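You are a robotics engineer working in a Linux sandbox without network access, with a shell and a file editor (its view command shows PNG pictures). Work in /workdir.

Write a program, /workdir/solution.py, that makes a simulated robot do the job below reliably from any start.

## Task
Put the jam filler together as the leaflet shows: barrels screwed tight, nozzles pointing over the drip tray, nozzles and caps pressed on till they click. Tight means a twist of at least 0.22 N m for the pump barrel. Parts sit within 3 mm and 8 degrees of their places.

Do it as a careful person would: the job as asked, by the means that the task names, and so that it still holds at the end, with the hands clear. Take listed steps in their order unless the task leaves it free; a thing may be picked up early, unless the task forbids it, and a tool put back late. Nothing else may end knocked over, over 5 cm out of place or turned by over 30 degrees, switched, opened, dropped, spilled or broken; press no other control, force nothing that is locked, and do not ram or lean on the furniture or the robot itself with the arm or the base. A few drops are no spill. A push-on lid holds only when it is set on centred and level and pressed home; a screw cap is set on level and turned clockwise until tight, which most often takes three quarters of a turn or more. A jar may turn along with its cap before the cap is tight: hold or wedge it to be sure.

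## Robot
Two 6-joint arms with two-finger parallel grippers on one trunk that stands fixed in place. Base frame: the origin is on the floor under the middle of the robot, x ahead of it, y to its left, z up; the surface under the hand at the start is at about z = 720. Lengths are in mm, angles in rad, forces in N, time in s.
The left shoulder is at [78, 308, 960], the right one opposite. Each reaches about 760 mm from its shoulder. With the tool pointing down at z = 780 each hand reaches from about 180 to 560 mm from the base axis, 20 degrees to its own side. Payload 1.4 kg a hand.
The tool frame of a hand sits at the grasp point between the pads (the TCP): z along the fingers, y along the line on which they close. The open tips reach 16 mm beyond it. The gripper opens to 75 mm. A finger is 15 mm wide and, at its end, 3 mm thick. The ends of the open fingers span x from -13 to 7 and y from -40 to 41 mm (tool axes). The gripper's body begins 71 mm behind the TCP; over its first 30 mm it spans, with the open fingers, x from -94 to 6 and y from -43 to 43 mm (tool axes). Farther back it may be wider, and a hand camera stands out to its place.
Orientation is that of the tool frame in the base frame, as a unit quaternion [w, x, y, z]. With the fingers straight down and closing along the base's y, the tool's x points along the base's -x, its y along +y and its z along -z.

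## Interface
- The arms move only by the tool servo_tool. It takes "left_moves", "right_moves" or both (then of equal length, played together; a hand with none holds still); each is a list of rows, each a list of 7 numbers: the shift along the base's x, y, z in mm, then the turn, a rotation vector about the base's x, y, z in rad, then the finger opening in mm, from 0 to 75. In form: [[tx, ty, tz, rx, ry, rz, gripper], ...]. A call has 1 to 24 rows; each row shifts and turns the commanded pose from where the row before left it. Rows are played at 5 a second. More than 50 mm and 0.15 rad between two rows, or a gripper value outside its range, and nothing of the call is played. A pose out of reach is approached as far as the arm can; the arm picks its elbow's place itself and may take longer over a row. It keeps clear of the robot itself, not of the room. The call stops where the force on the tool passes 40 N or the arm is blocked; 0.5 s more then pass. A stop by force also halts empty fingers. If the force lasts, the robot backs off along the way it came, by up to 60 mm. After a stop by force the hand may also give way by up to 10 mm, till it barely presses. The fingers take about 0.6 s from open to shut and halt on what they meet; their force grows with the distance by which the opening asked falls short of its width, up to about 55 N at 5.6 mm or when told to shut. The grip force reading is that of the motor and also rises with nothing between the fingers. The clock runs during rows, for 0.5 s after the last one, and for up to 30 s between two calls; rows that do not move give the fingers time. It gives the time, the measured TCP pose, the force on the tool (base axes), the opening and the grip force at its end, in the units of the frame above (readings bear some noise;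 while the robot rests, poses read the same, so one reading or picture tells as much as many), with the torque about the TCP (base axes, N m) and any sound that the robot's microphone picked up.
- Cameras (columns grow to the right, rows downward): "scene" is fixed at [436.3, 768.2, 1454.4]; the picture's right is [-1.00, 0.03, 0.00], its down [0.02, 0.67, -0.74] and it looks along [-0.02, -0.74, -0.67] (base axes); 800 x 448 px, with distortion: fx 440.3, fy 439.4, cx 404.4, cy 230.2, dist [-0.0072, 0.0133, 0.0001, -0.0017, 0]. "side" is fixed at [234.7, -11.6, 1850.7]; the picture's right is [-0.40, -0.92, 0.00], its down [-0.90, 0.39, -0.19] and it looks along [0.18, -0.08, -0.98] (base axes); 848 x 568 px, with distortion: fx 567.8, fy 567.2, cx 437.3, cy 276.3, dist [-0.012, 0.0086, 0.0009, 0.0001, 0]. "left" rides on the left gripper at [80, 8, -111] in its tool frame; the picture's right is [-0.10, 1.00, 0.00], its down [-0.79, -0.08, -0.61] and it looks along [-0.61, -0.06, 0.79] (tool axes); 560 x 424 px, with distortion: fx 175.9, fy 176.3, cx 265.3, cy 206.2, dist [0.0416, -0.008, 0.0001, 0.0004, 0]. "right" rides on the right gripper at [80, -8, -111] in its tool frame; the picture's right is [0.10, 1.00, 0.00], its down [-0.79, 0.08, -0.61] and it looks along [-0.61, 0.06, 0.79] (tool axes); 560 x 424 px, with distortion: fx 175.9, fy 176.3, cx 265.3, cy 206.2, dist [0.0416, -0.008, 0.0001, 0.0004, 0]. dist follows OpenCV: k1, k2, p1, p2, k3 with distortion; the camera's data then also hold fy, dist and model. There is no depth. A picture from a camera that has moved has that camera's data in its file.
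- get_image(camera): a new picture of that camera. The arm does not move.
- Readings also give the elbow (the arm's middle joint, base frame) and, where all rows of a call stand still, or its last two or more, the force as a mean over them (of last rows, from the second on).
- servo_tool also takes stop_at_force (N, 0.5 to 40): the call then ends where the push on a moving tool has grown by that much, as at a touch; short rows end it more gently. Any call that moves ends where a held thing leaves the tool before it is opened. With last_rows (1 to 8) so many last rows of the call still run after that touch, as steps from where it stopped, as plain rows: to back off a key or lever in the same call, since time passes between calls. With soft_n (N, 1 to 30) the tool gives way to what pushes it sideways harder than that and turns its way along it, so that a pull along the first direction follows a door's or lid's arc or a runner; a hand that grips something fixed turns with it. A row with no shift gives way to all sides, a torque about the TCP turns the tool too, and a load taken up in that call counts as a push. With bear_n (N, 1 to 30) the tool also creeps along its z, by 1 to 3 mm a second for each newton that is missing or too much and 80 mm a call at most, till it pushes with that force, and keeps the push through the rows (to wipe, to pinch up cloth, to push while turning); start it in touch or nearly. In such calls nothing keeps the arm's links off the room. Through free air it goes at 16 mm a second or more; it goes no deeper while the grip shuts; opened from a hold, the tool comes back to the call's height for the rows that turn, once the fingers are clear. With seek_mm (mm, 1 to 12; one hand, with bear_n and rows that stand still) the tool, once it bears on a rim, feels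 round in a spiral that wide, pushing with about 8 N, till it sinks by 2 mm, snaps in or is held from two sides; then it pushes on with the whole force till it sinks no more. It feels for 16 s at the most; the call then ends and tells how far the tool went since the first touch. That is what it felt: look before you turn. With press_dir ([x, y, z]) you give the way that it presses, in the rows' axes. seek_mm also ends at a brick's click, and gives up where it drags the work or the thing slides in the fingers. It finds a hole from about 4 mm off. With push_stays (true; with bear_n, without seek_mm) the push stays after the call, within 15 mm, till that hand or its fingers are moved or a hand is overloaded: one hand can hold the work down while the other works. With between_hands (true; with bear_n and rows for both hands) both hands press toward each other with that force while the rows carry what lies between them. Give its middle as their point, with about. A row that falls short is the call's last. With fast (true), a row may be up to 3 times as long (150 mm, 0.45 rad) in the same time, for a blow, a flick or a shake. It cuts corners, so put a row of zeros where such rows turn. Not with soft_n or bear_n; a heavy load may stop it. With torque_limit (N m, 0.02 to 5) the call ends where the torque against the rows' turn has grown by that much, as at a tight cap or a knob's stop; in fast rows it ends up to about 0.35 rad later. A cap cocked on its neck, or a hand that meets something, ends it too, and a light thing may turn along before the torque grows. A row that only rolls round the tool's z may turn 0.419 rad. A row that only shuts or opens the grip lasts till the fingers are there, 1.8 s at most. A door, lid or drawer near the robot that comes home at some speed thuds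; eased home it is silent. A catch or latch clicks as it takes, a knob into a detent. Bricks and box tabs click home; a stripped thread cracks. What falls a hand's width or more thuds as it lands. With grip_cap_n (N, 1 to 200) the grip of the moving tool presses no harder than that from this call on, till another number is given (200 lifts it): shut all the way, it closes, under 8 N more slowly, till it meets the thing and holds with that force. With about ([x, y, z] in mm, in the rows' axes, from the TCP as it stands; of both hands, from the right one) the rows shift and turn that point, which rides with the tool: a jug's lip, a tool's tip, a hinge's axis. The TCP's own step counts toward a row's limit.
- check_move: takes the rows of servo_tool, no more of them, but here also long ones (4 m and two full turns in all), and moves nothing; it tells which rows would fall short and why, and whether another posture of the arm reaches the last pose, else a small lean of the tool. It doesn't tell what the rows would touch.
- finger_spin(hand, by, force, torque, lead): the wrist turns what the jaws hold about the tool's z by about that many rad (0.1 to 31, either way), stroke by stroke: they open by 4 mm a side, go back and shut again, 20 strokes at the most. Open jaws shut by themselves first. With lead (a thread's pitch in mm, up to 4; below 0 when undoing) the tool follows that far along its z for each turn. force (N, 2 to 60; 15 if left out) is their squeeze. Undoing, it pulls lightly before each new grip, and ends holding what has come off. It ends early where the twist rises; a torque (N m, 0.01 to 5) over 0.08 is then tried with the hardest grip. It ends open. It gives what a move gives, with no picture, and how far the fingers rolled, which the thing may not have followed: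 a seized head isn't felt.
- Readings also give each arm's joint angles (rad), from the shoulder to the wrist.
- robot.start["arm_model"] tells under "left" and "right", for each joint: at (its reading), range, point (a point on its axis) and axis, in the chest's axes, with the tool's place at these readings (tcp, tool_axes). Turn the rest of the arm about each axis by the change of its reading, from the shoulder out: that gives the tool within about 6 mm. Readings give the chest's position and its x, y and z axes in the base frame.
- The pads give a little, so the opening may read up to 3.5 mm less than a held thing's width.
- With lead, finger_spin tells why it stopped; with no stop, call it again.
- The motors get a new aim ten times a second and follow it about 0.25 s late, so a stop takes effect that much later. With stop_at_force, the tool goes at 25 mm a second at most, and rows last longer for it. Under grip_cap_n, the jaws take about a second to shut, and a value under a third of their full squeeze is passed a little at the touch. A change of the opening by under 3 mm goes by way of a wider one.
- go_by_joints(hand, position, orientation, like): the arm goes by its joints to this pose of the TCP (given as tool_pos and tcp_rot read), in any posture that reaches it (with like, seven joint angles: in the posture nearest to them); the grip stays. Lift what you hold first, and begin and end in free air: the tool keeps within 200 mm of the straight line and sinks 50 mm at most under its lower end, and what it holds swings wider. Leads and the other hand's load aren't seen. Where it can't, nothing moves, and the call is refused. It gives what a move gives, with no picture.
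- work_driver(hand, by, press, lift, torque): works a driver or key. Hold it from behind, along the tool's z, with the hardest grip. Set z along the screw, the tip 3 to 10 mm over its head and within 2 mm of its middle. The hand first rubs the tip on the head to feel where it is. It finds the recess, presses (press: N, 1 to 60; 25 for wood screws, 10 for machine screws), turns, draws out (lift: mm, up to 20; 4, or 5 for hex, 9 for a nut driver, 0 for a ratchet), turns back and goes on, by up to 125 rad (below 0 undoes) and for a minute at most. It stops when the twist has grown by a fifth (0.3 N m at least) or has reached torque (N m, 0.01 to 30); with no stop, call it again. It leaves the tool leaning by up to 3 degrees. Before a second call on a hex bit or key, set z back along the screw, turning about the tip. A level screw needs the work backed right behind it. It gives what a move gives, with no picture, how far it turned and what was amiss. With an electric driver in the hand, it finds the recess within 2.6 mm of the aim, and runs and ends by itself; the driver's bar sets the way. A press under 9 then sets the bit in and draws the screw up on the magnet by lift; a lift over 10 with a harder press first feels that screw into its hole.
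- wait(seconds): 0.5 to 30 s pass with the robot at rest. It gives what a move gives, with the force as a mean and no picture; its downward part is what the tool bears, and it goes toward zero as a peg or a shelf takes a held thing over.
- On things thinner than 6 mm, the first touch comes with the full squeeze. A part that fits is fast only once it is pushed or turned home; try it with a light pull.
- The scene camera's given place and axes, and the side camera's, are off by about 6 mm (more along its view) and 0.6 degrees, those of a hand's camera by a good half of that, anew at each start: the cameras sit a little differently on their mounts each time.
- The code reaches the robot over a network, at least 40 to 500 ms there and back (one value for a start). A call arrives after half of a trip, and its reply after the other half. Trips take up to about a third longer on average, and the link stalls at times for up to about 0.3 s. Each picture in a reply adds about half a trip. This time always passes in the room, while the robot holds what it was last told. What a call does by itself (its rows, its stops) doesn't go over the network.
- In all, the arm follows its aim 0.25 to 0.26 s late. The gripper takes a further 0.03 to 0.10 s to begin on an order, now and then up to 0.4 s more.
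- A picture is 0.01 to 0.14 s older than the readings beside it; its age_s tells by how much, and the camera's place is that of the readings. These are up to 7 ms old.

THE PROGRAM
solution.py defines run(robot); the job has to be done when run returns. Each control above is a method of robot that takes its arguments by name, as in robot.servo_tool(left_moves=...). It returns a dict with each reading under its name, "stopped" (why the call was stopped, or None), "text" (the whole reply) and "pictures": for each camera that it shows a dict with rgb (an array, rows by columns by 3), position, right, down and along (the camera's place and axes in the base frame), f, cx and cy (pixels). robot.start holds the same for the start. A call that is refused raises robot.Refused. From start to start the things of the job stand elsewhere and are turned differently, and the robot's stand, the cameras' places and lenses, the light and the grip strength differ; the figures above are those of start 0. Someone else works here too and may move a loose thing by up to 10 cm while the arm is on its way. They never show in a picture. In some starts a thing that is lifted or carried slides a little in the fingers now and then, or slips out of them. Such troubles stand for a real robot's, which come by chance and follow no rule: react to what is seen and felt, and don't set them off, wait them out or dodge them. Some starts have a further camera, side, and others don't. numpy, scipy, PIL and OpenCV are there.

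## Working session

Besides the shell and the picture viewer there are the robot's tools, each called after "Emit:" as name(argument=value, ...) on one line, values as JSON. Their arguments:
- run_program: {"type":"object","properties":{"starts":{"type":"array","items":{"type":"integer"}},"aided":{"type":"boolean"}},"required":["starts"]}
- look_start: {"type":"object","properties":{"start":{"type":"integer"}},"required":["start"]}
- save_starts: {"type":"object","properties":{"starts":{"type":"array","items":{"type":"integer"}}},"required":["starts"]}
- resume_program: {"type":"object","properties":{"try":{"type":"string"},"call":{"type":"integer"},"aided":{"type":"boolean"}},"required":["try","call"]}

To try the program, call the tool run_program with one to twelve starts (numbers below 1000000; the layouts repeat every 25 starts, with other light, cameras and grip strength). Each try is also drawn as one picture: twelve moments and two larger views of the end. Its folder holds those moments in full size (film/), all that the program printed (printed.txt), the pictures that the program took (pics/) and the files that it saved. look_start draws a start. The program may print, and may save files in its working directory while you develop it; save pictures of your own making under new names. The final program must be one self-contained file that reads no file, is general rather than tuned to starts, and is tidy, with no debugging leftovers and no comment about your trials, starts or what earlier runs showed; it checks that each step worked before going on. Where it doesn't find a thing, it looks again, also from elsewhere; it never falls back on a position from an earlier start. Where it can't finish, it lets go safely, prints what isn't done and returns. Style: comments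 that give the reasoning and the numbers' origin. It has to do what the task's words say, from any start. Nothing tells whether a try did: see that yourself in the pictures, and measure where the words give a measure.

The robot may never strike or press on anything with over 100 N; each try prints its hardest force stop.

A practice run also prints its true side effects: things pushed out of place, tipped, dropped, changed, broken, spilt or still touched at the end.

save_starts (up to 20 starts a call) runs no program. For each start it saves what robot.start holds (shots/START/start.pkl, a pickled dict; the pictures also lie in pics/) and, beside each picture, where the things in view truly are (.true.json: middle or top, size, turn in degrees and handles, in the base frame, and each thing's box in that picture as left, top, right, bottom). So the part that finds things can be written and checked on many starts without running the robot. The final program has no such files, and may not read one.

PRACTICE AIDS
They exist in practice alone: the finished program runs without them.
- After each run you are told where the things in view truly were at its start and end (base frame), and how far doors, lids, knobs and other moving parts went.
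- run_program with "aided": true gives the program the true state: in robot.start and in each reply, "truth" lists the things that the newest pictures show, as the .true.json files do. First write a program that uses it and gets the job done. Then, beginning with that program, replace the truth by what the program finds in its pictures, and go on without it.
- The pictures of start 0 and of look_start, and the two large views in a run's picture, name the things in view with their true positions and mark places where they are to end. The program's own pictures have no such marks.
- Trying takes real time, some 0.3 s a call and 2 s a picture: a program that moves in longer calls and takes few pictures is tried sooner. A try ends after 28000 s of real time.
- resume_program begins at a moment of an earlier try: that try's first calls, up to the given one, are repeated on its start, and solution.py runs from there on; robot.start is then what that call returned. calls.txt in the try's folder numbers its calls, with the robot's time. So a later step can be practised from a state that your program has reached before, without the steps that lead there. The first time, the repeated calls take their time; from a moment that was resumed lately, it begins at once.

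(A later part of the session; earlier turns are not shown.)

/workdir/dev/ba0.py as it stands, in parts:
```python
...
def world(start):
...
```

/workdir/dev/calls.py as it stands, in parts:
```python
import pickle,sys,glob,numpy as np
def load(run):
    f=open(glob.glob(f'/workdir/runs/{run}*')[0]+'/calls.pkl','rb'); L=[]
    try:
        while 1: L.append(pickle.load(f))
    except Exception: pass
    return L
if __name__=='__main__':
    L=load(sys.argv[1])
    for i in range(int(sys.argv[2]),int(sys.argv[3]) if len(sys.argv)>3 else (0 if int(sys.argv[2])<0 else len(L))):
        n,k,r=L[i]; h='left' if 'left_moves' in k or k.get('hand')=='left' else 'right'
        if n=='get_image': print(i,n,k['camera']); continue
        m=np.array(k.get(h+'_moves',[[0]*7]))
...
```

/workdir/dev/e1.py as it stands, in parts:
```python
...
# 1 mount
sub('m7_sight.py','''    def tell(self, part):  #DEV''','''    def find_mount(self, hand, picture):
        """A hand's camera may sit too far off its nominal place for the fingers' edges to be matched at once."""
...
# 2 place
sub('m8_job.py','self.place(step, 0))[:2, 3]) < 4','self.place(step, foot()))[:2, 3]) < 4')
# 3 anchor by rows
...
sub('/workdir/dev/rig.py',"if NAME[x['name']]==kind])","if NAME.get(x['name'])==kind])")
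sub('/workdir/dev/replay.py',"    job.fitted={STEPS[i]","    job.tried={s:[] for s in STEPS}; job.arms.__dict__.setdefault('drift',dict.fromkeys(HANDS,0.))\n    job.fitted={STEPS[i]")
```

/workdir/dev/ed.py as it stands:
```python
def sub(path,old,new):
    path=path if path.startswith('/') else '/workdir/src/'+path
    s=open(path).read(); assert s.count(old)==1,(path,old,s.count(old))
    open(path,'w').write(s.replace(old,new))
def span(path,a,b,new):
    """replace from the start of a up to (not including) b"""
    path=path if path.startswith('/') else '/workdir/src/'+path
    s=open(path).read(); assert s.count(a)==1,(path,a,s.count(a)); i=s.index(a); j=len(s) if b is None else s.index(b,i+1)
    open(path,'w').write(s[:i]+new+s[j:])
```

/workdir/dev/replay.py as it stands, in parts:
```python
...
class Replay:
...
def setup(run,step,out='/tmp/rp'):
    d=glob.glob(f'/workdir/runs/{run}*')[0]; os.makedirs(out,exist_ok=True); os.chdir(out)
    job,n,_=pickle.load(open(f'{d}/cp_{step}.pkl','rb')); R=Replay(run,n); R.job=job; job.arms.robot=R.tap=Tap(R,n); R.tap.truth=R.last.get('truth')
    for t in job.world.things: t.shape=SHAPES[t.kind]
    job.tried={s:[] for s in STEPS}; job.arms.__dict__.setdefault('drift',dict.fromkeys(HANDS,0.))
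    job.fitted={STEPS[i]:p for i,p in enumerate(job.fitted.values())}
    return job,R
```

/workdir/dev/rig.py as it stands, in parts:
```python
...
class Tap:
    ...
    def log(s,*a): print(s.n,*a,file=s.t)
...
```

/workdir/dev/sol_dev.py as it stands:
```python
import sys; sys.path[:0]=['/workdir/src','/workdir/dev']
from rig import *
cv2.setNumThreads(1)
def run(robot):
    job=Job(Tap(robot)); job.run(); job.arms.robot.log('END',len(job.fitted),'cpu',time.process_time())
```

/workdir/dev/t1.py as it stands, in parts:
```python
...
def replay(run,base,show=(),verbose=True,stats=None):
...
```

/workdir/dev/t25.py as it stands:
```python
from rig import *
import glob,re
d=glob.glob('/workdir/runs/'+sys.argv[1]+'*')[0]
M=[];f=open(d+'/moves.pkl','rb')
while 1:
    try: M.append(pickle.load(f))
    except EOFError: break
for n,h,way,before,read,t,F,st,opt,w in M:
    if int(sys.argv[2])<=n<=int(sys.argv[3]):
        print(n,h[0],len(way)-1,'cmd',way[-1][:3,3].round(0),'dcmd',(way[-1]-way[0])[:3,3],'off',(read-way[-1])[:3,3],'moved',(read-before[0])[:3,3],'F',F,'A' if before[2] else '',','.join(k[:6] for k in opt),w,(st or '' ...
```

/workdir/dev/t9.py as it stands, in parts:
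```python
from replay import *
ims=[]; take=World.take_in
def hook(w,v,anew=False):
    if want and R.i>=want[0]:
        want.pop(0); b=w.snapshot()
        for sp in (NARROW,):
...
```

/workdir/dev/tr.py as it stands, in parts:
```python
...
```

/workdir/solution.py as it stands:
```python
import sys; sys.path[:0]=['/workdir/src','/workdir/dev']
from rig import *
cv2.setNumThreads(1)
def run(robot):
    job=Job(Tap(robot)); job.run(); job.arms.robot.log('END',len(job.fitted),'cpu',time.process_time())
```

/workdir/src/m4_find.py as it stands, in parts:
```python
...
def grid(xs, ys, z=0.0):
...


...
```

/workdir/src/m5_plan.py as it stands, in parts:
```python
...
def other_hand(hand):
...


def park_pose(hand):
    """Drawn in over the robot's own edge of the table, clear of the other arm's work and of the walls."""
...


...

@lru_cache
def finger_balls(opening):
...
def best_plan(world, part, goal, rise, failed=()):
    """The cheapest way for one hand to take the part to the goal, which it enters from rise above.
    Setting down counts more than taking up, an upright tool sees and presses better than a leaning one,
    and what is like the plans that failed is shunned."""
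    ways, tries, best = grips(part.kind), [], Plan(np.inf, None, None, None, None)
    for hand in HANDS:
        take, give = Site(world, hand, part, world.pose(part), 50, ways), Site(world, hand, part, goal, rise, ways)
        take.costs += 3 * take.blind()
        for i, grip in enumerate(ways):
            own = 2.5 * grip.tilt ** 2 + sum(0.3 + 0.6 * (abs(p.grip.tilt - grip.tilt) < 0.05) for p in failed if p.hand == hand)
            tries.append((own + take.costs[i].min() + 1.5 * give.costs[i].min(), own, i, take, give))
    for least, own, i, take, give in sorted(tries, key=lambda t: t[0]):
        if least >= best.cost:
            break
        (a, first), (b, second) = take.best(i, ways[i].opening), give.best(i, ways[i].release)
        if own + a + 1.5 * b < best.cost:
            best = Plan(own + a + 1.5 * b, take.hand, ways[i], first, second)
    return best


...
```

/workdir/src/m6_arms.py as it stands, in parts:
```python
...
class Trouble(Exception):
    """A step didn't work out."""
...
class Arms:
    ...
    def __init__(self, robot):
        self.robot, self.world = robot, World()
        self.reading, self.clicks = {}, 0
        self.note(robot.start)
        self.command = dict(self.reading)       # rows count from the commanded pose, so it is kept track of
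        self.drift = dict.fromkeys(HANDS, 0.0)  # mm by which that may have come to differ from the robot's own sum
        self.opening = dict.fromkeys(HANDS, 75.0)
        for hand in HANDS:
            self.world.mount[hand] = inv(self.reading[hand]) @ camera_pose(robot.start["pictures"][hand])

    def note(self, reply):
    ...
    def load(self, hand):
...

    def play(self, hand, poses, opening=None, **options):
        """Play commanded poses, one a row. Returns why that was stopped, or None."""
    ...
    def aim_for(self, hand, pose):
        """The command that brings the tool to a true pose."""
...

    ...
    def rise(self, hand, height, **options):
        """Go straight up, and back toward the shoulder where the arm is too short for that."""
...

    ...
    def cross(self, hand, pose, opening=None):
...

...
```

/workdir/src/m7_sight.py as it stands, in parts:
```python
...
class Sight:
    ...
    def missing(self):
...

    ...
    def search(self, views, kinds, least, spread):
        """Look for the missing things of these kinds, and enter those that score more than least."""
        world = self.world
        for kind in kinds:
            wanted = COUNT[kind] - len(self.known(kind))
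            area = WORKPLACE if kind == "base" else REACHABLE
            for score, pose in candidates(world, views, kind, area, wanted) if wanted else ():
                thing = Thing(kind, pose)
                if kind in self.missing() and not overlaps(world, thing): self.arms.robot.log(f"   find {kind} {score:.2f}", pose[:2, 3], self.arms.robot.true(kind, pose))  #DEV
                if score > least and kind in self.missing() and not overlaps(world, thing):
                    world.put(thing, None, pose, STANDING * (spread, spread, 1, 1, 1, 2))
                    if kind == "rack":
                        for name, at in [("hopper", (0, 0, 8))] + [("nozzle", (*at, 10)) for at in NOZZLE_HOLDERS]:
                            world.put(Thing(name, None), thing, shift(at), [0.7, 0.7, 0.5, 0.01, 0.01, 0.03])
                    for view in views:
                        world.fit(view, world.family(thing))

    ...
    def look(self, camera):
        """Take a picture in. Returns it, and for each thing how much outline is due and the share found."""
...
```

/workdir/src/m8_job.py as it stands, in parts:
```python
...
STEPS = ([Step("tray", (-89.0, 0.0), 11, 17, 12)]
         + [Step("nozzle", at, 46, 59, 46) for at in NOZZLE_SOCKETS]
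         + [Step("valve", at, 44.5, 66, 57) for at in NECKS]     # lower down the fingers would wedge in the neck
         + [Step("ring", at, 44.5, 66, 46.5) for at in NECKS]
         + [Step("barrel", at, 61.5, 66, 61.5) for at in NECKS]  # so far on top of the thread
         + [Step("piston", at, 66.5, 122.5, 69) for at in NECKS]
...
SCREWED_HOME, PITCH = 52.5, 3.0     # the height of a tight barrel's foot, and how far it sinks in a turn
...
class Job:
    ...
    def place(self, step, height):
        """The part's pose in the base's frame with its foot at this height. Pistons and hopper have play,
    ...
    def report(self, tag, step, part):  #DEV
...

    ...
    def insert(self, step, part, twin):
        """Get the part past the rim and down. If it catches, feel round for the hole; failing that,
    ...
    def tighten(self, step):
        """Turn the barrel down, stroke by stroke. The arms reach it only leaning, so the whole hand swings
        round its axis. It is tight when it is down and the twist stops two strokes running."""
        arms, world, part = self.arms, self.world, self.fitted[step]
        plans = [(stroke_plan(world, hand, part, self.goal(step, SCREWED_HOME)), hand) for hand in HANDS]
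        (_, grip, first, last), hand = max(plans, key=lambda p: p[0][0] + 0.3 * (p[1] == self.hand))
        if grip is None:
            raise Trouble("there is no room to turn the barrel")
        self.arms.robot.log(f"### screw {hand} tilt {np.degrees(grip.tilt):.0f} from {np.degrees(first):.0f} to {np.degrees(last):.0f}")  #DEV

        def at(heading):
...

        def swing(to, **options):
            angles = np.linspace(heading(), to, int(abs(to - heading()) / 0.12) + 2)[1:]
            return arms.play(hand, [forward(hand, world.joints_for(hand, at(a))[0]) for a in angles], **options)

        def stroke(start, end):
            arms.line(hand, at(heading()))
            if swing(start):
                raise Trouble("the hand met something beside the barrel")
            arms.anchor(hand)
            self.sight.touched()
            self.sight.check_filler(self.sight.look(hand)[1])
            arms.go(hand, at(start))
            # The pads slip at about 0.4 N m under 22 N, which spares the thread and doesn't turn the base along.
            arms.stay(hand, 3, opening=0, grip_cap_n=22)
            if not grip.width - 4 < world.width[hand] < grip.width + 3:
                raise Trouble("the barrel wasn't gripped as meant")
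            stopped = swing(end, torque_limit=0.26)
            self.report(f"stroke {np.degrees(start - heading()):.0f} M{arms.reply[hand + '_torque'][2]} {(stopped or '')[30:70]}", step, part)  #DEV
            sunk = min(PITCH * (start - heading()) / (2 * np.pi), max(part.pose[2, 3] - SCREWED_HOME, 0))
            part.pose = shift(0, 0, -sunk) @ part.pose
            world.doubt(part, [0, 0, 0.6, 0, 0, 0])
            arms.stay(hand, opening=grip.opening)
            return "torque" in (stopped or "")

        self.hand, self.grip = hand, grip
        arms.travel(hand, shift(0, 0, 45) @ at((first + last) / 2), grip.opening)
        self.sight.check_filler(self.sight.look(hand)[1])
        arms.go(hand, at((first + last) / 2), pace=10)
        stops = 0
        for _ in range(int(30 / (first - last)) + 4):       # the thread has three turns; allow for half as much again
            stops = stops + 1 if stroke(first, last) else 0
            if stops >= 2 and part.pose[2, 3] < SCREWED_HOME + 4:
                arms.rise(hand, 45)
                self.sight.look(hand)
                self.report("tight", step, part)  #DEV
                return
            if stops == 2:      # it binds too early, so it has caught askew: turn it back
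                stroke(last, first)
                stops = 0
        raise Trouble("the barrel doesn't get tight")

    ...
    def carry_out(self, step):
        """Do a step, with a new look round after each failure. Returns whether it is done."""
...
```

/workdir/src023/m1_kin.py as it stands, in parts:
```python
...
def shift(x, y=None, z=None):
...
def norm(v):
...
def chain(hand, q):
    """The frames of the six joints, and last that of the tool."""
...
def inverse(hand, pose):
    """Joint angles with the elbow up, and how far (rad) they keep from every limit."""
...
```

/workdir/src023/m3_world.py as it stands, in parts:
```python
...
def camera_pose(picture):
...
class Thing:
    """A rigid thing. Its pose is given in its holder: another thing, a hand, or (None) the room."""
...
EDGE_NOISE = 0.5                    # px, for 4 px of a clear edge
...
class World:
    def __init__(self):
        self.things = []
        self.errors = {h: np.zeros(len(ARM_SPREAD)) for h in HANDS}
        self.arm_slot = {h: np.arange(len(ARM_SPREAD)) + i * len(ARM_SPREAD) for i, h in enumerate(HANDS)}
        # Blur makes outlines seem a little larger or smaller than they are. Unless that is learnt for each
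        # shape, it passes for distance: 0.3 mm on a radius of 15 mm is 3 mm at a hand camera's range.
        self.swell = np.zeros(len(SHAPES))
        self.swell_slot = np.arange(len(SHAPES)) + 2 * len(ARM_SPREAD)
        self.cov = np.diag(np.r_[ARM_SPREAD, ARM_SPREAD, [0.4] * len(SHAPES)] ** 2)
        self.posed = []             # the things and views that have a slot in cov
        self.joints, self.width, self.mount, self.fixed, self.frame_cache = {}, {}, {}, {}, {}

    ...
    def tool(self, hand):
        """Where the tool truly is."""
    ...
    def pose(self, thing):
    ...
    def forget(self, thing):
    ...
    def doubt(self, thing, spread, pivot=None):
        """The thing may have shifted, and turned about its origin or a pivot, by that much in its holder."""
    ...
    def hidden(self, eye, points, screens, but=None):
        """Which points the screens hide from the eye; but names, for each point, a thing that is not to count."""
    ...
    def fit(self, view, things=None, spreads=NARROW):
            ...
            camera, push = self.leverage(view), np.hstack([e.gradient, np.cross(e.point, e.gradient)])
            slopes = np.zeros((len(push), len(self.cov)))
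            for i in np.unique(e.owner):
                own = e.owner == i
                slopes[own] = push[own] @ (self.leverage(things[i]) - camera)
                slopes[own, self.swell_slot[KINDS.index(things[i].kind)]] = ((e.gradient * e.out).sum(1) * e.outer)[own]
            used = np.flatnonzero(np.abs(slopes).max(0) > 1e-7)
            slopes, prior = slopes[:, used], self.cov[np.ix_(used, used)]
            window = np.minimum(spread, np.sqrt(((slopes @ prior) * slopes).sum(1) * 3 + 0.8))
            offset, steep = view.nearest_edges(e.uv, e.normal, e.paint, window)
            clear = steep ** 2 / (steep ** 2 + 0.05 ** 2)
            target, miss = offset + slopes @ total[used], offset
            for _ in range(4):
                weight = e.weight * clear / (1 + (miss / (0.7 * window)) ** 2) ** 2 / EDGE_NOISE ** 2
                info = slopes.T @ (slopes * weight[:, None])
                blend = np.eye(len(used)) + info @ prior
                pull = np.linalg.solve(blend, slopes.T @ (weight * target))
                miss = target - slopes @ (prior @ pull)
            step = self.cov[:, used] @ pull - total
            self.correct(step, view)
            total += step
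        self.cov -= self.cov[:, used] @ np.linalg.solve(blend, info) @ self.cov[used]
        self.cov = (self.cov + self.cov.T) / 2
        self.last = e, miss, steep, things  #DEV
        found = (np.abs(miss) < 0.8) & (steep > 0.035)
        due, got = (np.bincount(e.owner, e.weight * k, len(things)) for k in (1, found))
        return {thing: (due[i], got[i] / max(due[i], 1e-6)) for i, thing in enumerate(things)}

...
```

```bash
cd /workdir/dev; grep -h "find base" ../runs/02*/log.txt | awk '{print $4}' | sort -n | tr '\n' ' '; echo; sed -n '/cp 8/,$p' ../runs/023_start129/log.txt | grep -v "   \. " | cut -c1-200 | sed -n '10,24p'; python t25.py 023_start129 335 352 | cut -c1-170; grep -n "park_pose\|PARKED\|parked" ../src/*.py *.py | cut -c1-120
```

```text
0.18 0.18 0.19 0.24 0.25 0.27 0.32 0.44 0.45 0.48 0.48 0.53 0.54 0.54 0.55 0.55 0.55 0.57 0.57 0.59 0.59 0.59 0.61 0.61 0.61 0.62 0.62 0.64 0.65 0.68 
383   aimed t768 off[-0.3  0.1] z68.8 lean[ 0.1 -0.1] part 57/0.74 filler 0.74/186 L0 F[0.7, -1.0, -0.3] w39.9  | d[ 0.1 -0.9] z68 tilt0
385   pushed t771 off[0.1 0.8] z61.0 lean[-0.1 -0.2] part 57/0.74 filler 0.74/186 L0 F[-1.5, 2.6, 9.2] w40.1  | d[-0.2 -0.5] z62 tilt0
385   lowered t771 off[0.1 0.8] z61.0 lean[-0.1 -0.2] part 57/0.74 filler 0.74/186 L0 F[-1.5, 2.6, 9.2] w40.1  | d[-0.2 -0.5] z62 tilt0
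387   rested t773 off[-0.5  0.4] z62.4 lean[-0.2  0.5] part 57/0.81 filler 0.73/188 L0 F[-1.0, 0.7, 0.6] w40.1  | d[ 0.5 -0.2] z62 tilt0
390   left 74/0.68 t776 off[-0.1 -0.5] z61.3 lean[0.5 0.2] part 74/0.76 filler 0.75/218 L0   | d[-0.6  0.5] z62 tilt0
390 ### screw right tilt 10 from 95 to -43
401   stroke 137 M0.03  t808 off[-0.4 -0.4] z61.5 lean[0.4 0.3] part 74/0.67 filler 0.66/217 L0   | d[ 5.1 -1.7] z67 tilt0
407 TROUBLE the barrel wasn't gripped as meant [([663.0, -158.0, 743.0], [709.0, 776.0], 93), ([515.0, 10.0, 808.0], [773.0, 843.0], 0)]
414    vantage right [ 430. -110.  935.] 0 True
416    vantage right [ 590. -120.  930.] 0 True
418    vantage right [ 340. -280.  960.] 0 True
418    trace base 0.54
418    trace rack 0.54
418 ### screw right tilt 10 from 95 to -43
426 TROUBLE the barrel wasn't gripped as meant [([663.0, -158.0, 743.0], [709.0, 776.0], 93), ([515.0, 10.0, 808.0], [773.0, 843.0], 0)]
336 l 1 cmd [516.   7. 842.] dcmd [-0.2 -0.1  0.4] off [-0.1 -1.7 -0.6] moved [-0.4  0.5 -0.1] F [-2.5, 4.1, -0.1]   60.2 
337 l 3 cmd [516.   7. 842.] dcmd [0. 0. 0.] off [-0.9 -0.8 -2.5] moved [-0.8  0.9 -1.9] F [-0.3, 1.2, 0.3]  grip_c 40.1 
338 l 19 cmd [521.  10. 832.] dcmd [ 4.9  3.4 -9.5] off [ 1.6  1.7 -3.9] moved [  7.4   5.9 -10.9] F [-5.0, 0.5, -0.4]  torque 40.3 
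339 l 1 cmd [521.  10. 832.] dcmd [0. 0. 0.] off [ 0.3 -0.4 -3.1] moved [-1.3 -2.1  0.8] F [2.2, -1.4, -0.8]   60.3 
340 l 1 cmd [521.  10. 831.] dcmd [ 0.2  0.2 -1.4] off [-0.7  0.7 -3. ] moved [-0.8  1.2 -1.3] F [2.8, -1.9, -0.3]   60.3 
341 l 19 cmd [516.   7. 841.] dcmd [-4.9 -3.4  9.5] off [ 4.3 -5.2  1. ] moved [ 0.1 -9.3 13.5] F [-3.1, 3.2, -0.6]   60.3 
343 l 1 cmd [516.   7. 841.] dcmd [-0.2  0.2  0.5] off [ 0.2 -1.5  0.1] moved [-4.3  3.9 -0.4] F [-2.8, 3.5, 0.8]   60.3 
344 l 3 cmd [516.   7. 841.] dcmd [0. 0. 0.] off [ 0.2 -0.1 -1.3] moved [ 0.   1.4 -1.4] F [2.4, -1.3, 0.2]  grip_c 40.2 
345 l 19 cmd [521.  10. 831.] dcmd [ 4.9  3.4 -9.5] off [ 1.3  0.1 -2.9] moved [  6.    3.6 -11.2] F [-4.0, 0.8, 0.3]  torque 40.0 
346 l 1 cmd [521.  10. 831.] dcmd [0. 0. 0.] off [ 0.2  0.5 -2. ] moved [-1.1  0.4  0.9] F [1.9, -0.7, -0.2]   60.2 
347 l 1 cmd [521.  10. 830.] dcmd [ 0.1 -0.1 -1.4] off [-1.1  0.9 -1.7] moved [-1.1  0.3 -1.1] F [1.5, -1.1, 0.0]   60.2 
348 l 19 cmd [516.   7. 840.] dcmd [-4.9 -3.4  9.5] off [ 2.8 -4.9  1.3] moved [-1.1 -9.2 12.6] F [-3.2, 3.5, 0.1]   60.2 
350 l 1 cmd [516.   7. 840.] dcmd [-0.2 -0.1  0. ] off [ 0.1 -2.3  0.6] moved [-2.9  2.5 -0.7] F [-4.4, 3.6, -0.7]   60.2 
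351 l 3 cmd [516.   7. 840.] dcmd [0. 0. 0.] off [-0.2 -0.2  0.8] moved [-0.3  2.1  0.2] F [2.0, -1.8, 2.3]  grip_c 40.4 
352 l 19 cmd [521.  10. 830.] dcmd [ 4.9  3.5 -9.5] off [ 0.  -3.2 -1.1] moved [  5.2   0.5 -11.4] F [0.7, -1.6, 2.0]  torque 40.6 stopped in row 19 (l
../src/m5_plan.py:19:def park_pose(hand):
../src/m5_plan.py:24:def parked(hand):
../src/m5_plan.py:25:    frames = chain(hand, inverse(hand, park_pose(hand))[0])
../src/m5_plan.py:29:PARKED = {hand: parked(hand) for hand in HANDS}
../src/m5_plan.py:66:    the part. The other arm is parked meanwhile, and the robot won't come within some 30 mm of it."
../src/m5_plan.py:76:             gaps(world, bulk[0], bulk[1] + 30, PARKED[other_hand(hand)]),
../src/m6_arms.py:188:        if norm((self.world.tool(hand) - park_pose(hand))[:3, 3]) > 60:
../src/m6_arms.py:189:            self.cross(hand, park_pose(hand))
rig.py:42:    for h in HANDS: A.follow(h,[inverse(h,shift(0,0,0)@park_pose(h))[0]])
t18.py:14:    print([(t.kind,gaps(w,apply(P[None],b[:,:3]),b[:,3],[t]).round()) for t in PARKED['left']])
t4.py:19:    for h in HANDS: w.read(h,park_pose(h))
```

```bash
cd /workdir/dev; python t25.py 023_start129 391 408 | cut -c1-170;  python tr.py 023_start129 396 407 barrel 2>&1 | cut -c1-250 | tail -12
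```

```text
391 l 24 cmd [264. 393. 992.] dcmd [-253.5  503.4  110.6] off [ 2.6 -0.3 -1.7] moved [-253.2  504.8  112.3] F [1.9, 0.5, 0.6]   51.1 
392 l 4 cmd [240. 397. 993.] dcmd [-23.8   3.6   0.6] off [ 2.4  0.1 -0.1] moved [-24.    4.    2.2] F [2.0, 1.0, -0.7]   51.1 
393 r 17 cmd [ 516. -108.  886.] dcmd [ 273.9  218.9 -105.1] off [ 0.6 -0.9  2.5] moved [ 274.2  218.1 -102.8] F [-0.5, 0.8, 0.6]   60.5 
395 r 5 cmd [ 516. -108.  839.] dcmd [  0.1   0.1 -46.3] off [-4.2 -1.8 -1.7] moved [ -4.6  -0.8 -50.4] F [4.2, 2.6, -0.2]   60.5 
396 r 1 cmd [ 516. -108.  840.] dcmd [-0.1 -0.1  0.3] off [-1.5 -1.2 -2. ] moved [ 2.5  0.6 -0.1] F [-0.7, -0.3, -1.2]   60.5 
397 r 10 cmd [ 513. -110.  839.] dcmd [-2.4 -2.3 -0.3] off [ 1.4 -1.9 -2.3] moved [ 0.5 -3.  -0.6] F [0.9, -0.1, -0.5]   60.5 
399 r 1 cmd [ 512. -109.  842.] dcmd [-1.3  1.4  2.3] off [ 1.1 -1.4 -3.8] moved [-1.6  1.9  0.8] F [0.7, 0.2, -1.0]   60.5 
400 r 3 cmd [ 512. -109.  842.] dcmd [0. 0. 0.] off [ 0.5 -1.5 -1.9] moved [-0.6 -0.1  1.9] F [-2.6, -0.7, -0.4]  grip_c 41.3 
401 r 20 cmd [ 517. -108.  842.] dcmd [4.9 0.8 0.1] off [ 3.1 -2.3  1.2] moved [7.6 0.1 3.2] F [4.1, 0.2, 2.9]  torque 41.0 
402 r 1 cmd [ 517. -108.  842.] dcmd [0. 0. 0.] off [ 0.9 -1.5  1.3] moved [-2.2  0.8  0.1] F [1.4, -0.5, 0.1]   60.8 
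403 r 1 cmd [ 517. -109.  841.] dcmd [ 0.5 -0.7 -1.3] off [ 0.5 -1.1  2.3] moved [ 0.  -0.3 -0.3] F [0.2, 0.1, 2.1]   60.8 
404 r 20 cmd [ 512. -110.  840.] dcmd [-4.9 -1.  -0.2] off [ 1.2 -1.6 -2.4] moved [-4.2 -1.6 -4.9] F [4.2, 1.6, -0.3]   60.8 
406 r 1 cmd [ 512. -109.  841.] dcmd [-0.1  0.8  0.7] off [ 2.1 -1.  -0.3] moved [0.8 1.4 2.8] F [-3.0, -2.1, -1.4]   60.8 
407 r 3 cmd [ 512. -109.  841.] dcmd [0. 0. 0.] off [-1.1 -1.  -1.1] moved [-3.2  0.  -0.8] F [-2.1, -0.3, -0.7]  grip_c 0.1 
408 r 1 cmd [ 511. -110.  840.] dcmd [-1.1 -1.  -1.1] off [ 0.1 -0.5 -0.2] moved [ 0.1 -0.5 -0.2] F [0.6, 0.4, 0.3]   0.1 
396 se r 1 [-0.1, -0.1, 0.3, -0.0, 0.0, 0.0] 60.5 [514.1, -109.3, 837.7] F [-0.7, -0.3, -1.2] Mz 0.04 w 60.5   [([515, -110], 62, 0), ([515, 10], 53, 0)]
397 se r 10 [-2.4, -2.3, -0.3, 0.0, -0.0, 1.2] 60.5 [514.6, -112.3, 837.1] F [0.9, -0.1, -0.5] Mz -0.01 w 60.5   [([515, -110], 62, 0), ([515, 10], 53, 0)]
398 pic right [([515, -110], 62, 0), ([515, 10], 53, 0)]
399 se r 1 [-1.3, 1.4, 2.3, 0.0, 0.0, -0.0] 60.5 [513.0, -110.4, 837.9] F [0.7, 0.2, -1.0] Mz -0.02 w 60.5   [([515, -110], 62, 0), ([515, 10], 53, 0)]
400 se r 3 [0.0, 0.0, 0.0, 0.0, 0.0, 0.0] 0.0 grip_cap_n=22 [512.4, -110.5, 839.8] F [-2.6, -0.7, -0.4] Mz -0.01 w 41.3   [([515, -110], 63, 0), ([515, 10], 53, 0)]
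401 se r 20 [4.9, 0.8, 0.1, -0.0, 0.0, -2.4] 0.0 torque_limit=0.26 [520.0, -110.4, 843.0] F [4.1, 0.2, 2.9] Mz 0.03 w 41.0   [([520, -113], 67, 0), ([515, 10], 53, 0)]
402 se r 1 [0.0, 0.0, 0.0, 0.0, 0.0, 0.0] 60.5 [517.8, -109.6, 843.1] F [1.4, -0.5, 0.1] Mz 0.01 w 60.8   [([634, -158], -5, 140), ([515, 10], 53, 0)]
403 se r 1 [0.5, -0.7, -1.3, -0.0, -0.0, 0.0] 60.5 [517.8, -109.9, 842.8] F [0.2, 0.1, 2.1] Mz 0.02 w 60.8   [([663, -158], -11, 93), ([515, 10], 53, 0)]
404 se r 20 [-4.9, -1.0, -0.2, 0.0, -0.0, 2.4] 60.5 [513.6, -111.5, 837.9] F [4.2, 1.6, -0.3] Mz 0.02 w 60.8   [([663, -158], -11, 93), ([515, 10], 53, 0)]
405 pic right [([663, -158], -11, 93), ([515, 10], 53, 0)]
406 se r 1 [-0.1, 0.8, 0.7, 0.0, 0.0, 0.0] 60.5 [514.4, -110.1, 840.7] F [-3.0, -2.1, -1.4] Mz -0.02 w 60.8   [([663, -158], -11, 93), ([515, 10], 53, 0)]
```

```bash
cd /workdir/dev; cat > e3.py <<'E'
import sys; sys.path.insert(0,'/workdir/dev')
from ed import *
span('m5_plan.py','def park_pose(hand):','@lru_cache','''# Where an arm may wait (x, y, heading): drawn in, clear of the other arm's work and of the walls.
PARKING = {"left": ((240, 400, 0), (330, 480, 0.3), (120, 520, 1.2)), "right": ((240, -330, 0),)}
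Parking = namedtuple("Parking", "pose links")


def parking(world, hand, eye):
    """The place where the waiting arm hides least of the table from this eye."""
    table = grid(np.arange(340, 700, 20), np.arange(-260, 400, 20), TABLE + 20).reshape(-1, 3)
    places = []
    for x, y, heading in PARKING[hand]:
        frames = chain(hand, inverse(hand, shift(x, y, 990) @ tool(heading, 0))[0])
        links = (("upper arm", 1), ("forearm", 2), ("wrist", 3), ("palm", -1))
        places.append(Parking(frames[-1], [Thing(kind, frames[i]) for kind, i in links]))
    return min(places, key=lambda place: world.hidden(eye, table, place.links).sum())


''')
sub('m5_plan.py','PARKED[other_hand(hand)]','world.parking[other_hand(hand)].links')
sub('m3_world.py','''        self.joints, self.width, self.mount, self.fixed, self.frame_cache = {}, {}, {}, {}, {}''','''        self.fixed = {}             # camera: its pose, as a thing
        self.joints, self.width, self.mount, self.parking, self.frame_cache = {}, {}, {}, {}, {}    # for each hand''')
sub('m6_arms.py','''            self.world.mount[hand] = inv(self.reading[hand]) @ camera_pose(robot.start["pictures"][hand])
''','''            self.world.mount[hand] = inv(self.reading[hand]) @ camera_pose(pictures[hand])
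            self.world.parking[hand] = parking(self.world, hand, camera_pose(pictures["scene"])[:3, 3])
''')
sub('m6_arms.py','''        for hand in HANDS:
            self.world.mount''','''        pictures = robot.start["pictures"]
        for hand in HANDS:
            self.world.mount''')
sub('m6_arms.py','''        if norm((self.world.tool(hand) - park_pose(hand))[:3, 3]) > 60:
            self.cross(hand, park_pose(hand))''','''        pose = self.world.parking[hand].pose
        if norm((self.world.tool(hand) - pose)[:3, 3]) > 60:
            self.cross(hand, pose)''')
sub('m7_sight.py','''                if score > least and kind in self.missing()''','''                if score > (0.42 if kind == "base" else least) and kind in self.missing()''')
sub('m7_sight.py','''        """Look for the missing things of these kinds, and enter those that score more than least."""''','''        """Look for the missing things of these kinds, and enter those that score more than least.
        Everything is matched against the base, so that has to be beyond doubt."""''')
# barrel
span('m8_job.py','''        def swing(to, **options):''','''        def stroke(start, end):''','''        def swing(to, sink=0.0, **options):
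            angles = np.linspace(heading(), to, int(abs(to - heading()) / 0.12) + 2)[1:]
            return arms.play(hand, [arms.aim_for(hand, shift(0, 0, -sink) @ at(a)) for a in angles], **options)

''')
span('m8_job.py','''            if not grip.width - 4 < world.width[hand] < grip.width + 3:
                raise Trouble("the barrel wasn''','''            self.report(f"stroke''','''            if world.width[hand] < grip.width / 2:
                world.forget(self.fitted.pop(step))
                raise Trouble("the barrel isn't where it was")
            if not grip.width - 4 < world.width[hand] < grip.width + 3:
                raise Trouble("the barrel wasn't gripped as meant")
            # Till the thread has taken, the hand presses down lightly; it would else drift up and lift the barrel off.
            sink = (at(start) - world.tool(hand))[2, 3] + 4 if part.pose[2, 3] > SCREWED_HOME + 5 else 0
            stopped = swing(end, sink, torque_limit=0.26)
''')
sub('m8_job.py','''            return "torque" in (stopped or "")
''','''            return stopped
''')
span('m8_job.py','''        stops = 0
        for _ in range(int(30''','''        raise Trouble("the barrel doesn't get tight")''','''        stops = []
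        for _ in range(int(30 / (first - last)) + 4):       # the thread has three turns; allow for half as much again
            stopped = stroke(first, last)
            stops = stops + [stopped] if stopped else []
            if len(stops) < 2 or not any("torque" in stop for stop in stops):
                continue
            if part.pose[2, 3] < SCREWED_HOME + 4:
                arms.rise(hand, 45)
                self.sight.look(hand)
                self.report("tight", step, part)  #DEV
                return
            stroke(last, first)     # it binds too early, so it has caught askew: turn it back
            stops = []
''')
sub('m8_job.py','''        round its axis. It is tight when it is down and the twist stops two strokes running."""''','''        round its axis. It is tight when it is down and two strokes running end early: one by the twist,
        the other by that too or by the pads slipping off."""''')
sub('/workdir/dev/replay.py',"    job.fitted={STEPS[i]","    if 'parking' not in job.world.__dict__: job.world.parking={h:parking(job.world,h,np.array([436,768,1454.])) for h in HANDS}\n    job.fitted={STEPS[i]")
E
python e3.py; cat t4.py | cut -c1-240; cat t19.py | cut -c1-200
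```

```text
from t3 import *
from m8_job import *
import json
B=pickle.load(open('bases.pkl','rb'))
def truth_world(s):
    st=pickle.load(open(f'../shots/{s}/start.pkl','rb')); w=start_world(st)
    tr={}
    for c in st['pictures']:
        J=json.load(open(f'../shots/{s}/pics/000_{c}.true.json'))
        for t in (J if isinstance(J,list) else J['things']): tr[t['name'],tuple(t['centre'])]=t
    st['truth']=list(tr.values())
    b=B[s][:2,3]; b=np.round((b-(15,0))/50)*50+(15,0)
    base=w.put(Thing('base',None),None,on_table(*b),[1]*6); w.things.append(Thing('room',np.eye(4),base))
    tp=true_poses(st['truth']); noz=[T for k,T in tp if k=='nozzle']; hop=[T for k,T in tp if k=='hopper']
    if hop:
        R=on_table(*hop[0][:2,3],yaw_of(noz[0]) if noz else 0); w.put(Thing('rack',None),None,R,[1]*6)
        tp=[x for x in tp if x[0]!='nozzle']+[('nozzle',R@shift(*a,10)) for a in NOZZLE_HOLDERS]
    for k,T in tp: w.put(Thing(k,None),None,T,[1]*6)
    for h in HANDS: w.read(h,park_pose(h))
    return w,base
if __name__=='__main__':
  for s in map(int,sys.argv[1:]):
    w,base=truth_world(s); out=f'{s} {base.pose[:2,3]}'; t0=time.time()
    for st in STEPS:
        kind=st.kind; pl=lambda z: shift(*st.at,z)@turn(2,np.pi/2*(kind in('tray','bar'))); C=[t for t in w.things if t.kind==kind and t.holder is None]
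        if not C: w.put(Thing(kind,None),base,pl(st.seat),[1]*6); out+=f' {kind[:3]}?'; continue
        P=[(best_plan(w,t,base.pose@pl(Job.passage(st)[0]),Job.passage(st)[1]),t) for t in C]; p,t=min(P,key=lambda x:x[0].cost)
        out+=f' {kind[:3]}'+(f'{p.hand[0].upper()}{np.degrees(p.grip.tilt):.0f}/{p.cost:.0f}' if np.isfinite(p.cost) else 'XXX%s'%w.pose(t)[:2,3].round())
        t.holder,t.pose=base,pl(SCREWED_HOME if kind=="barrel" else st.seat)
    print(out,f'[{time.time()-t0:.0f}s]',flush=True)
from t4 import *
w,base=truth_world(20)
v=[t for t in w.things if t.kind=='valve' and abs(w.pose(t)[0,3]-676)<5][0]
H,T,Rr=np.meshgrid(np.radians(np.arange(-100,101,5)),np.radians(np.arange(20,91,5)),np.radians(np.arange(-130,131,5)))
H,T,Rr=H.ravel(),T.ravel(),Rr.ravel()
allt=list(w.things)
for keep in (None,('base',)):
 w.things=[t for t in allt if keep is None or t.kind in keep]
 for h in HANDS:
  for z in (16,):
    P=shift(w.pose(v)[:3,3])@shift(0,0,z)@tool(H,T)@turn(2,Rr)@shift(0,0,-13)
    q,room=w.joints_for(h,P); k=np.flatnonzero(room>0.0)
    gap=clearance(w,h,P[k],q[k],22,v); 
    inc=np.degrees(np.arcsin(np.abs(P[k][:,2,1]))); print(keep,h,len(k))
    for lo in range(0,50,5):
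      m=np.flatnonzero((inc>=lo)&(inc<lo+5))
      if len(m): j=m[gap[m].argmax()]; print('  inc %.0f head %.0f tilt %.0f roll %.0f gap %.0f room %.2f'%(inc[j],*np.degrees([H[k[j]],T[k[j]],Rr[k[j]]]),gap[j],room[k[j]]))
```

```bash
cd /workdir/dev; cat > t34.py <<'E'
from rig import *
import glob,re,calls
for f in sorted(glob.glob('/workdir/runs/0[12]*/log.txt')):
    for l in open(f):
        m=re.match(r'(\d+) TROUBLE the (\w+) slipped',l)
        if not m: continue
        run=f.split('/')[-2]; L=calls.load(run); n=int(m.group(1))
        g=max(i for i in range(n) if L[i][1].get('grip_cap_n')==200); h='left' if 'left_moves' in L[g][1] else 'right'
        r=L[n][2]; p=np.array(r[h+'_tool_pos'])
        print(run,m.group(2),'calls',n-g,'t %.1f'%(r['time_s']-L[g][2]['time_s']),'from',np.round(L[g][2][h+'_tool_pos']),'at',p.round(),(r['stopped'] or '')[:22],len(L[n][1].get(h+'_moves',[])),'w',L[g][2][h+'_width'],L[n-1][2][h+'_width'],'F',L[g][2][h+'_grasp_force'])
E
python t34.py
```

```text
018_start101 ring calls 4 t 4.9 from [601. 287. 740.] at [546. 308. 911.] stopped in row 8 (left 18 w 44.0 44.0 F 54.1Traceback (most recent call last):
  File "/workdir/dev/t34.py", line 10, in <module>
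    print(run,m.group(2),'calls',n-g,'t %.1f'%(r['time_s']-L[g][2]['time_s']),'from',np.round(L[g][2][h+'_tool_pos']),'at',p.round(),(r['stopped'] or '')[:22],len(L[n][1].get(h+'_moves',[])),'w',L[g][2][h+'_width'],L[n-1][2][h+'_width'],'F',L[g][2][h+'_grasp_force'])
                                                                                                                                                                                                                       ~~~~~~~~~^^^^^^^^^^^^
KeyError: 'right_width'
```

```bash
cd /workdir/dev; sed -i "s/L\[n-1\]\[2\]\[h+'_width'\]/L[n-1][2].get(h+'_width')/" t34.py; python t34.py
```

```text
018_start101 ring calls 4 t 4.9 from [601. 287. 740.] at [546. 308. 911.] stopped in row 8 (left 18 w 44.0 44.0 F 54.1
018_start101 ring calls 26 t 44.3 from [464. 135. 737.] at [ 426. -117.  939.] stopped in row 15 (rig 15 w 44.1 None F 54.2
018_start111 valve calls 31 t 60.2 from [274. 306. 755.] at [470.  55. 818.] stopped in row 3 (left 3 w 12.0 12.0 F 60.6
020_start121 barrel calls 3 t 2.4 from [572. 262. 775.] at [571. 261. 822.] stopped in row 1 (left 11 w 40.1 None F 53.2
020_start121 bar calls 1 t 1.2 from [340. 101. 742.] at [346. 101. 786.]  3 w 21.3 21.3 F 53.4
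023_start125 cap calls 3 t 5.8 from [410. 257. 745.] at [516.   4. 936.] stopped in row 17 (lef 17 w 21.7 None F 54.6
023_start129 tray calls 3 t 4.9 from [ 343. -315.  743.] at [ 387. -262.  860.] stopped in row 7 (righ 15 w 1.9 None F 58.6
023_start133 follower calls 1 t 1.2 from [ 416. -312.  773.] at [ 422. -313.  822.]  3 w 16.2 16.2 F 59.6
023_start135 ring calls 11 t 12.9 from [613. 161. 739.] at [508. -60. 813.] stopped in row 4 (left 4 w 44.2 None F 55.3
023_start147 barrel calls 1 t 2.4 from [654. 264. 788.] at [654. 264. 829.] stopped in row 3 (left 3 w 41.0 41.0 F 50.8
```

```bash
cd /workdir/dev; export OMP_NUM_THREADS=1 OPENBLAS_NUM_THREADS=1; python lint.py 2>&1 | tail; cat > t35.py <<'E'
from replay import *
run,step=sys.argv[1],int(sys.argv[2]); job,R=setup(run,step)
try: job.carry_out(STEPS[step])
except End as e: print('end',e)
os.system('grep -v "   \\. " log.txt | cut -c1-200 | tail -'+sys.argv[3])
E
python t35.py 023_start125 8 8; python t35.py 023_start126 7 8; python t35.py 023_start147 14 8; python - <<'E'
import sys; sys.path.insert(0,'/workdir/dev')
from replay import *
for d in sorted(glob.glob('/workdir/runs/023*')):
    R=Replay(d.split('/')[-1],0); st=dict(R.start); st['pictures']={c:dict(p,rgb=cv2.imread(f'{d}/pics/000_{c}.png')[:,:,::-1]) for c,p in st['pictures'].items()}
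    R.start=st; os.chdir('/tmp/rp'); j=Job(Tap(R)); print(d[-3:],np.round(st['pictures']['scene']['position']),j.world.parking['left'].pose[:2,3],end='; ')
E
```

```text
unused local kind in seated
unused local at in seated
unused local lowest in fit_part
unused local rise in fit_part
unused local sink in swing
unused local .0 in genexpr
unused local .0 in genexpr
unused globals ['Job']
unused methods ['run'] unused attrs ['labels', 'last', 'rgb']
unknown []
342    vantage right [ 430. -110.  935.] 0 True
342    trace base 0.61
342    trace rack 0.65
342    socket barrel 162/0.20 
342    find barrel 0.47 [ 675.5 -123.5] d[-1.5 -5.5] z0 tilt0
342 ### 8 barrel right tilt 40 cost 1.2 at [ 676.2 -124.5  719.8]
344    SHIFTED barrel 74/0.28>75/0.50 [ 1.2 -1.9 -0.3 -0.  -0.   0. ] d[-2.8 -1.6] z0 tilt0
348     home 6 [[2.3, -3.8, -34.7]] [ 7. -7. -7.] q3 0.71
barrel: the barrel isn't to be seen
end diverged at 348: ('get_image', 'right')
299   stroke 133 M0.03  t445 off[ 0.7 -0.6] z58.2 lean[-0.4  0.6] part 70/0.64 filler 0.70/278 L0   | d[-2.6 -1.2] z58 tilt0
306   stroke 134 M0.05  t460 off[ 0.7 -0.6] z57.2 lean[-0.3  0.6] part 70/0.71 filler 0.71/276 L0   | d[-2.5 -1.2] z56 tilt0
313   stroke 133 M0.06  t474 off[ 0.6 -0.6] z56.1 lean[-0.3  0.6] part 70/0.69 filler 0.73/279 L0   | d[-2.5 -1.3] z55 tilt0
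320   stroke 134 M0.07  t489 off[ 0.6 -0.6] z55.0 lean[-0.2  0.5] part 69/0.69 filler 0.72/280 L0   | d[-2.5 -1.2] z54 tilt0
327   stroke 133 M0.09  t504 off[ 0.5 -0.6] z53.9 lean[-0.1  0.5] part 69/0.67 filler 0.71/274 L0   | d[-2.5 -1.1] z53 tilt0
334   stroke 43 M-0.18 the torque grew by the amount asked; the t516 off[ 0.5 -0.6] z52.9 lean[-0.1  0.5] part 68/0.73 filler 0.72/278 L0   | d[-2.5 -1.2] z53 tilt0
342   stroke 10 M-0.16 the torque grew by the amount asked; the t526 off[ 0.5 -0.6] z52.5 lean[-0.   0.4] part 68/0.68 filler 0.75/266 L0   | d[-2.3 -1.2] z53 tilt0
346   tight t529 off[ 0.5 -0.6] z52.4 lean[-0.   0.4] part 74/0.67 filler 0.70/272 L0   | d[-2.4 -1.2] z53 tilt0
688     home 4 [[0.2, 0.1, -0.5]] [ 1.9  1.4 -1.1] q3 1.23
691    out of rack [-0.2 -0.5 -2.3] 0.62/13 [ 1.4  0.2 -0.2 -0.2  0.  -0.1]
693   brought t1185 off[-10.5  -2.2] z82.0 lean[1.2 0.8] part 55/0.87 filler 0.49/166 L0 F[-4.4, -2.9, -1.1] w4.0  | d[ 2.5 -0. ] z82 tilt1
696     home 2 [[1.2, 0.5, -0.6]] [5.2 2.6 4.8] q3 0.70
697    no match right
697 TROUBLE the filler isn't where it was [([635.0, 49.0, 852.0], [792.0, 912.0], 0)]
700    short  far as the arm can: row 18 (row 18: joint 4 at its end (1 is at the shoulder); short by 5.0 mm and 0.017 rad)
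700 TROUBLE the right hand met something on its way [([272.0, -280.0, 1019.0], [937.0, 1102.0], 41)]
hopper: the filler isn't where it was
hopper: the right hand met something on its way
end diverged at 703: ('get_image', 'scene')
125 [ 736.  602. 1585.] [240. 400.]; 126 [ 830.  741. 1347.] [240. 400.]; 127 [ 515.  868. 1430.] [240. 400.]; 128 [ 770. -381. 1670.] [240. 400.]; 129 [ -12. 1056. 1509.] [330. 480.]; 130 [ 525.  868. 1394.] [240. 400.]; 131 [ 180. 1010. 1775.] [120. 520.]; 133 [ 563.  816. 1481.] [240. 400.]; 134 [ -10.  791. 1433.] [330. 480.]; 135 [ 607. -465. 1660.] [240. 400.]; 137 [ 655.  784. 1533.] [240. 400.]; 147 [ 670. 1094. 1647.] [240. 400.]; 
```

```bash
cd /workdir/dev; export OMP_NUM_THREADS=1 OPENBLAS_NUM_THREADS=1; python t9.py 023_start147:14:693:697
```

```text
693 [('base', 9, 0.89), ('lid', 24, 0.71), ('rack', 3, 0.75), ('hopper', 55, 0.87), ('piston', 10, 0.2), ('bar', 56, 0.38), ('cap', 27, 0.4), ('cap', 32, 0.56), ('barrel', 31, 0.67), (('finger', -1), 11, 1.0), (('finger', 1), 15, 0.93), ('palm', 21, 0.95)]
697 [('base', 9, 0.89), ('lid', 8, 0.0), ('rack', 3, 1.0), ('hopper', 51, 0.75), ('piston', 9, 0.22), ('bar', 57, 0.4), ('cap', 25, 0.45), ('cap', 32, 0.5), ('barrel', 18, 0.62), (('finger', -1), 11, 1.0), (('finger', 1), 15, 1.0), ('palm', 21, 0.95)]
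```

View /tmp/a.png

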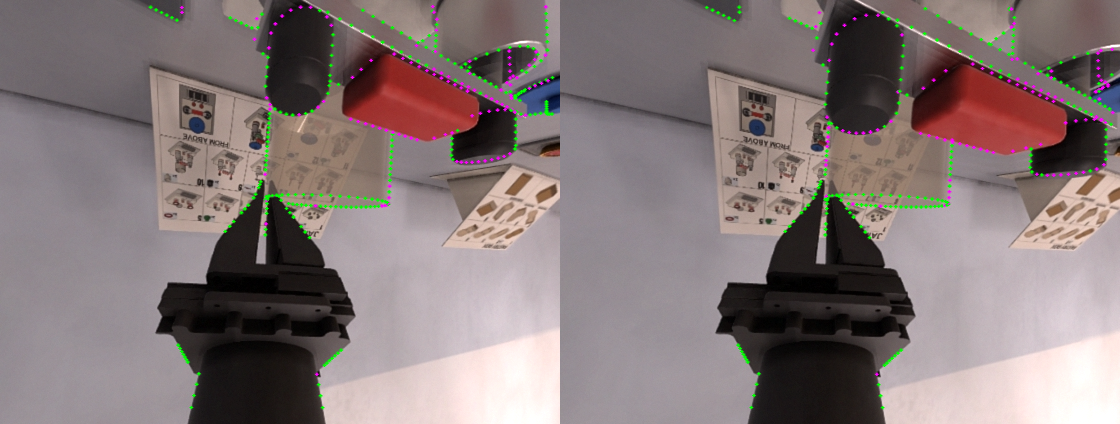

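```bash
cd /workdir/dev; export OMP_NUM_THREADS=1 OPENBLAS_NUM_THREADS=1; cat > e4.py <<'E'
import sys; sys.path.insert(0,'/workdir/dev')
from ed import *
sub('m3_world.py','''            window = np.minimum(spread, np.sqrt(((slopes @ prior) * slopes).sum(1) * 3 + 0.8))
''','''            # Nearer than 110 mm, the half millimetre by which the models are off outweighs the picture's noise.
            coarse = np.maximum(norm(e.gradient) / 1.6, 1)
            window = np.minimum(spread * coarse, np.sqrt(((slopes @ prior) * slopes).sum(1) * 3 + 0.8 * coarse ** 2))
''')
sub('m3_world.py','** 2) ** 2 / EDGE_NOISE ** 2','** 2) ** 2 / (EDGE_NOISE * coarse) ** 2')
sub('m3_world.py','found = (np.abs(miss) < 0.8) & (steep','found = (np.abs(miss) < 0.8 * coarse) & (steep')
E
python e4.py; python t9.py 023_start147:14:693:697; python t35.py 023_start147 14 4;  python t35.py 023_start126 14 8; grep -A14 "### 14" ../runs/023_start126/log.txt | grep -v "   \. " | tail -5 | cut -c1-200
```

```text
693 [('base', 9, 0.89), ('lid', 23, 0.74), ('rack', 3, 0.75), ('hopper', 55, 0.88), ('piston', 10, 0.2), ('bar', 57, 0.39), ('cap', 27, 0.42), ('cap', 32, 0.72), ('barrel', 31, 0.74), (('finger', -1), 11, 1.0), (('finger', 1), 15, 0.93), ('palm', 21, 0.95)]
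697 [('base', 10, 0.9), ('lid', 8, 0.12), ('rack', 3, 1.0), ('hopper', 51, 0.75), ('piston', 9, 0.33), ('bar', 57, 0.46), ('cap', 25, 0.51), ('cap', 32, 0.69), ('barrel', 18, 0.82), (('finger', -1), 11, 1.0), (('finger', 1), 15, 1.0), ('palm', 21, 0.95)]

693   brought t1185 off[-10.4  -2.1] z81.8 lean[1.2 0.8] part 55/0.88 filler 0.54/167 L0 F[-4.4, -2.9, -1.1] w4.0  | d[ 2.4 -0.1] z82 tilt1
696     home 2 [[1.2, 0.4, -0.5]] [5.1 2.5 4.9] q3 0.70
700    short  far as the arm can: row 18 (row 18: joint 4 at its end (1 is at the shoulder); short by 5.0 mm and 0.017 rad)
700 TROUBLE the right hand met something [([272.0, -280.0, 1019.0], [937.0, 1102.0], 41)]
hopper: the right hand met something
end diverged at 703: ('get_image', 'scene')
637     home 6 [[1.0, 0.4, 3.3]] [3.9 1.9 2.9] q3 0.84
638   by hand t968 off[-1.2  1.1] z64.3 lean[ 0. -0.] part 53/0.65 filler 0.74/218 L0 F[3.1, 2.2, -0.2] w2.8  | d[-3.6 -0.4] z65 tilt0
639     home 1 [[0.5, 0.4, -0.3]] [4.1 2.2 2.7] q3 0.82
639   aimed t970 off[-0.5 -0.4] z68.3 lean[0.1 0. ] part 53/0.65 filler 0.74/218 L0 F[1.9, 0.9, 0.9] w2.8  | d[-4.4  1. ] z69 tilt0
641   pushed t973 off[1.3 0.1] z57.5 lean[-0.2 -0. ] part 53/0.65 filler 0.74/218 L0 F[0.4, -0.9, -0.3] w2.8  | d[-2.8 -0.5] z59 tilt1
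643   lowered t975 off[ 1.1 -0.1] z46.1 lean[-0.2  0. ] part 53/0.65 filler 0.74/218 L0 F[-0.5, -0.6, -0.1] w2.8  | d[-2.6 -0.3] z48 tilt1
645   rested t976 off[0.5 0.3] z45.9 lean[-0.1 -0.2] part 42/0.57 filler 0.78/229 L0 F[-0.1, 0.1, -1.7] w2.8  | d[-3.2 -0.6] z47 tilt1
648   left 66/0.49 t979 off[1.  0.5] z44.1 lean[ 0.3 -0.1] part 66/0.71 filler 0.70/237 L0   | d[-3.3 -0.6] z45 tilt0
620     home 2 [[-0.4, -0.6, -0.1]] [ 1.4 -0.6 -2.3] q3 0.83
622     home 1 [[-0.0, -1.0, -0.4]] [ 1.3 -1.4 -2.6] q3 0.89
625    out of rack [ 5.1  0.4 -1.1] 0.88/19 [-0.9  1.5 -1.1 -0.2  0.2  0.7]
627   brought t954 off[-4.2 -7.7] z83.6 lean[0.7 0.8] part 72/0.62 filler 0.63/208 L0 F[-0.3, 0.2, 2.4] w2.8  | d[-3.3 -0.6] z84 tilt1
630     home 2 [[0.6, 0.7, -0.9]] [ 2.8  2.5 -1.2] q3 0.79
```

```bash
cd /workdir; cp dev/sol_dev.py solution.py; rm -rf src024; cp -r src src024; df -h /workdir | tail -1
```

```text
/dev/vda        252G  4.1G   78G   5% /
```

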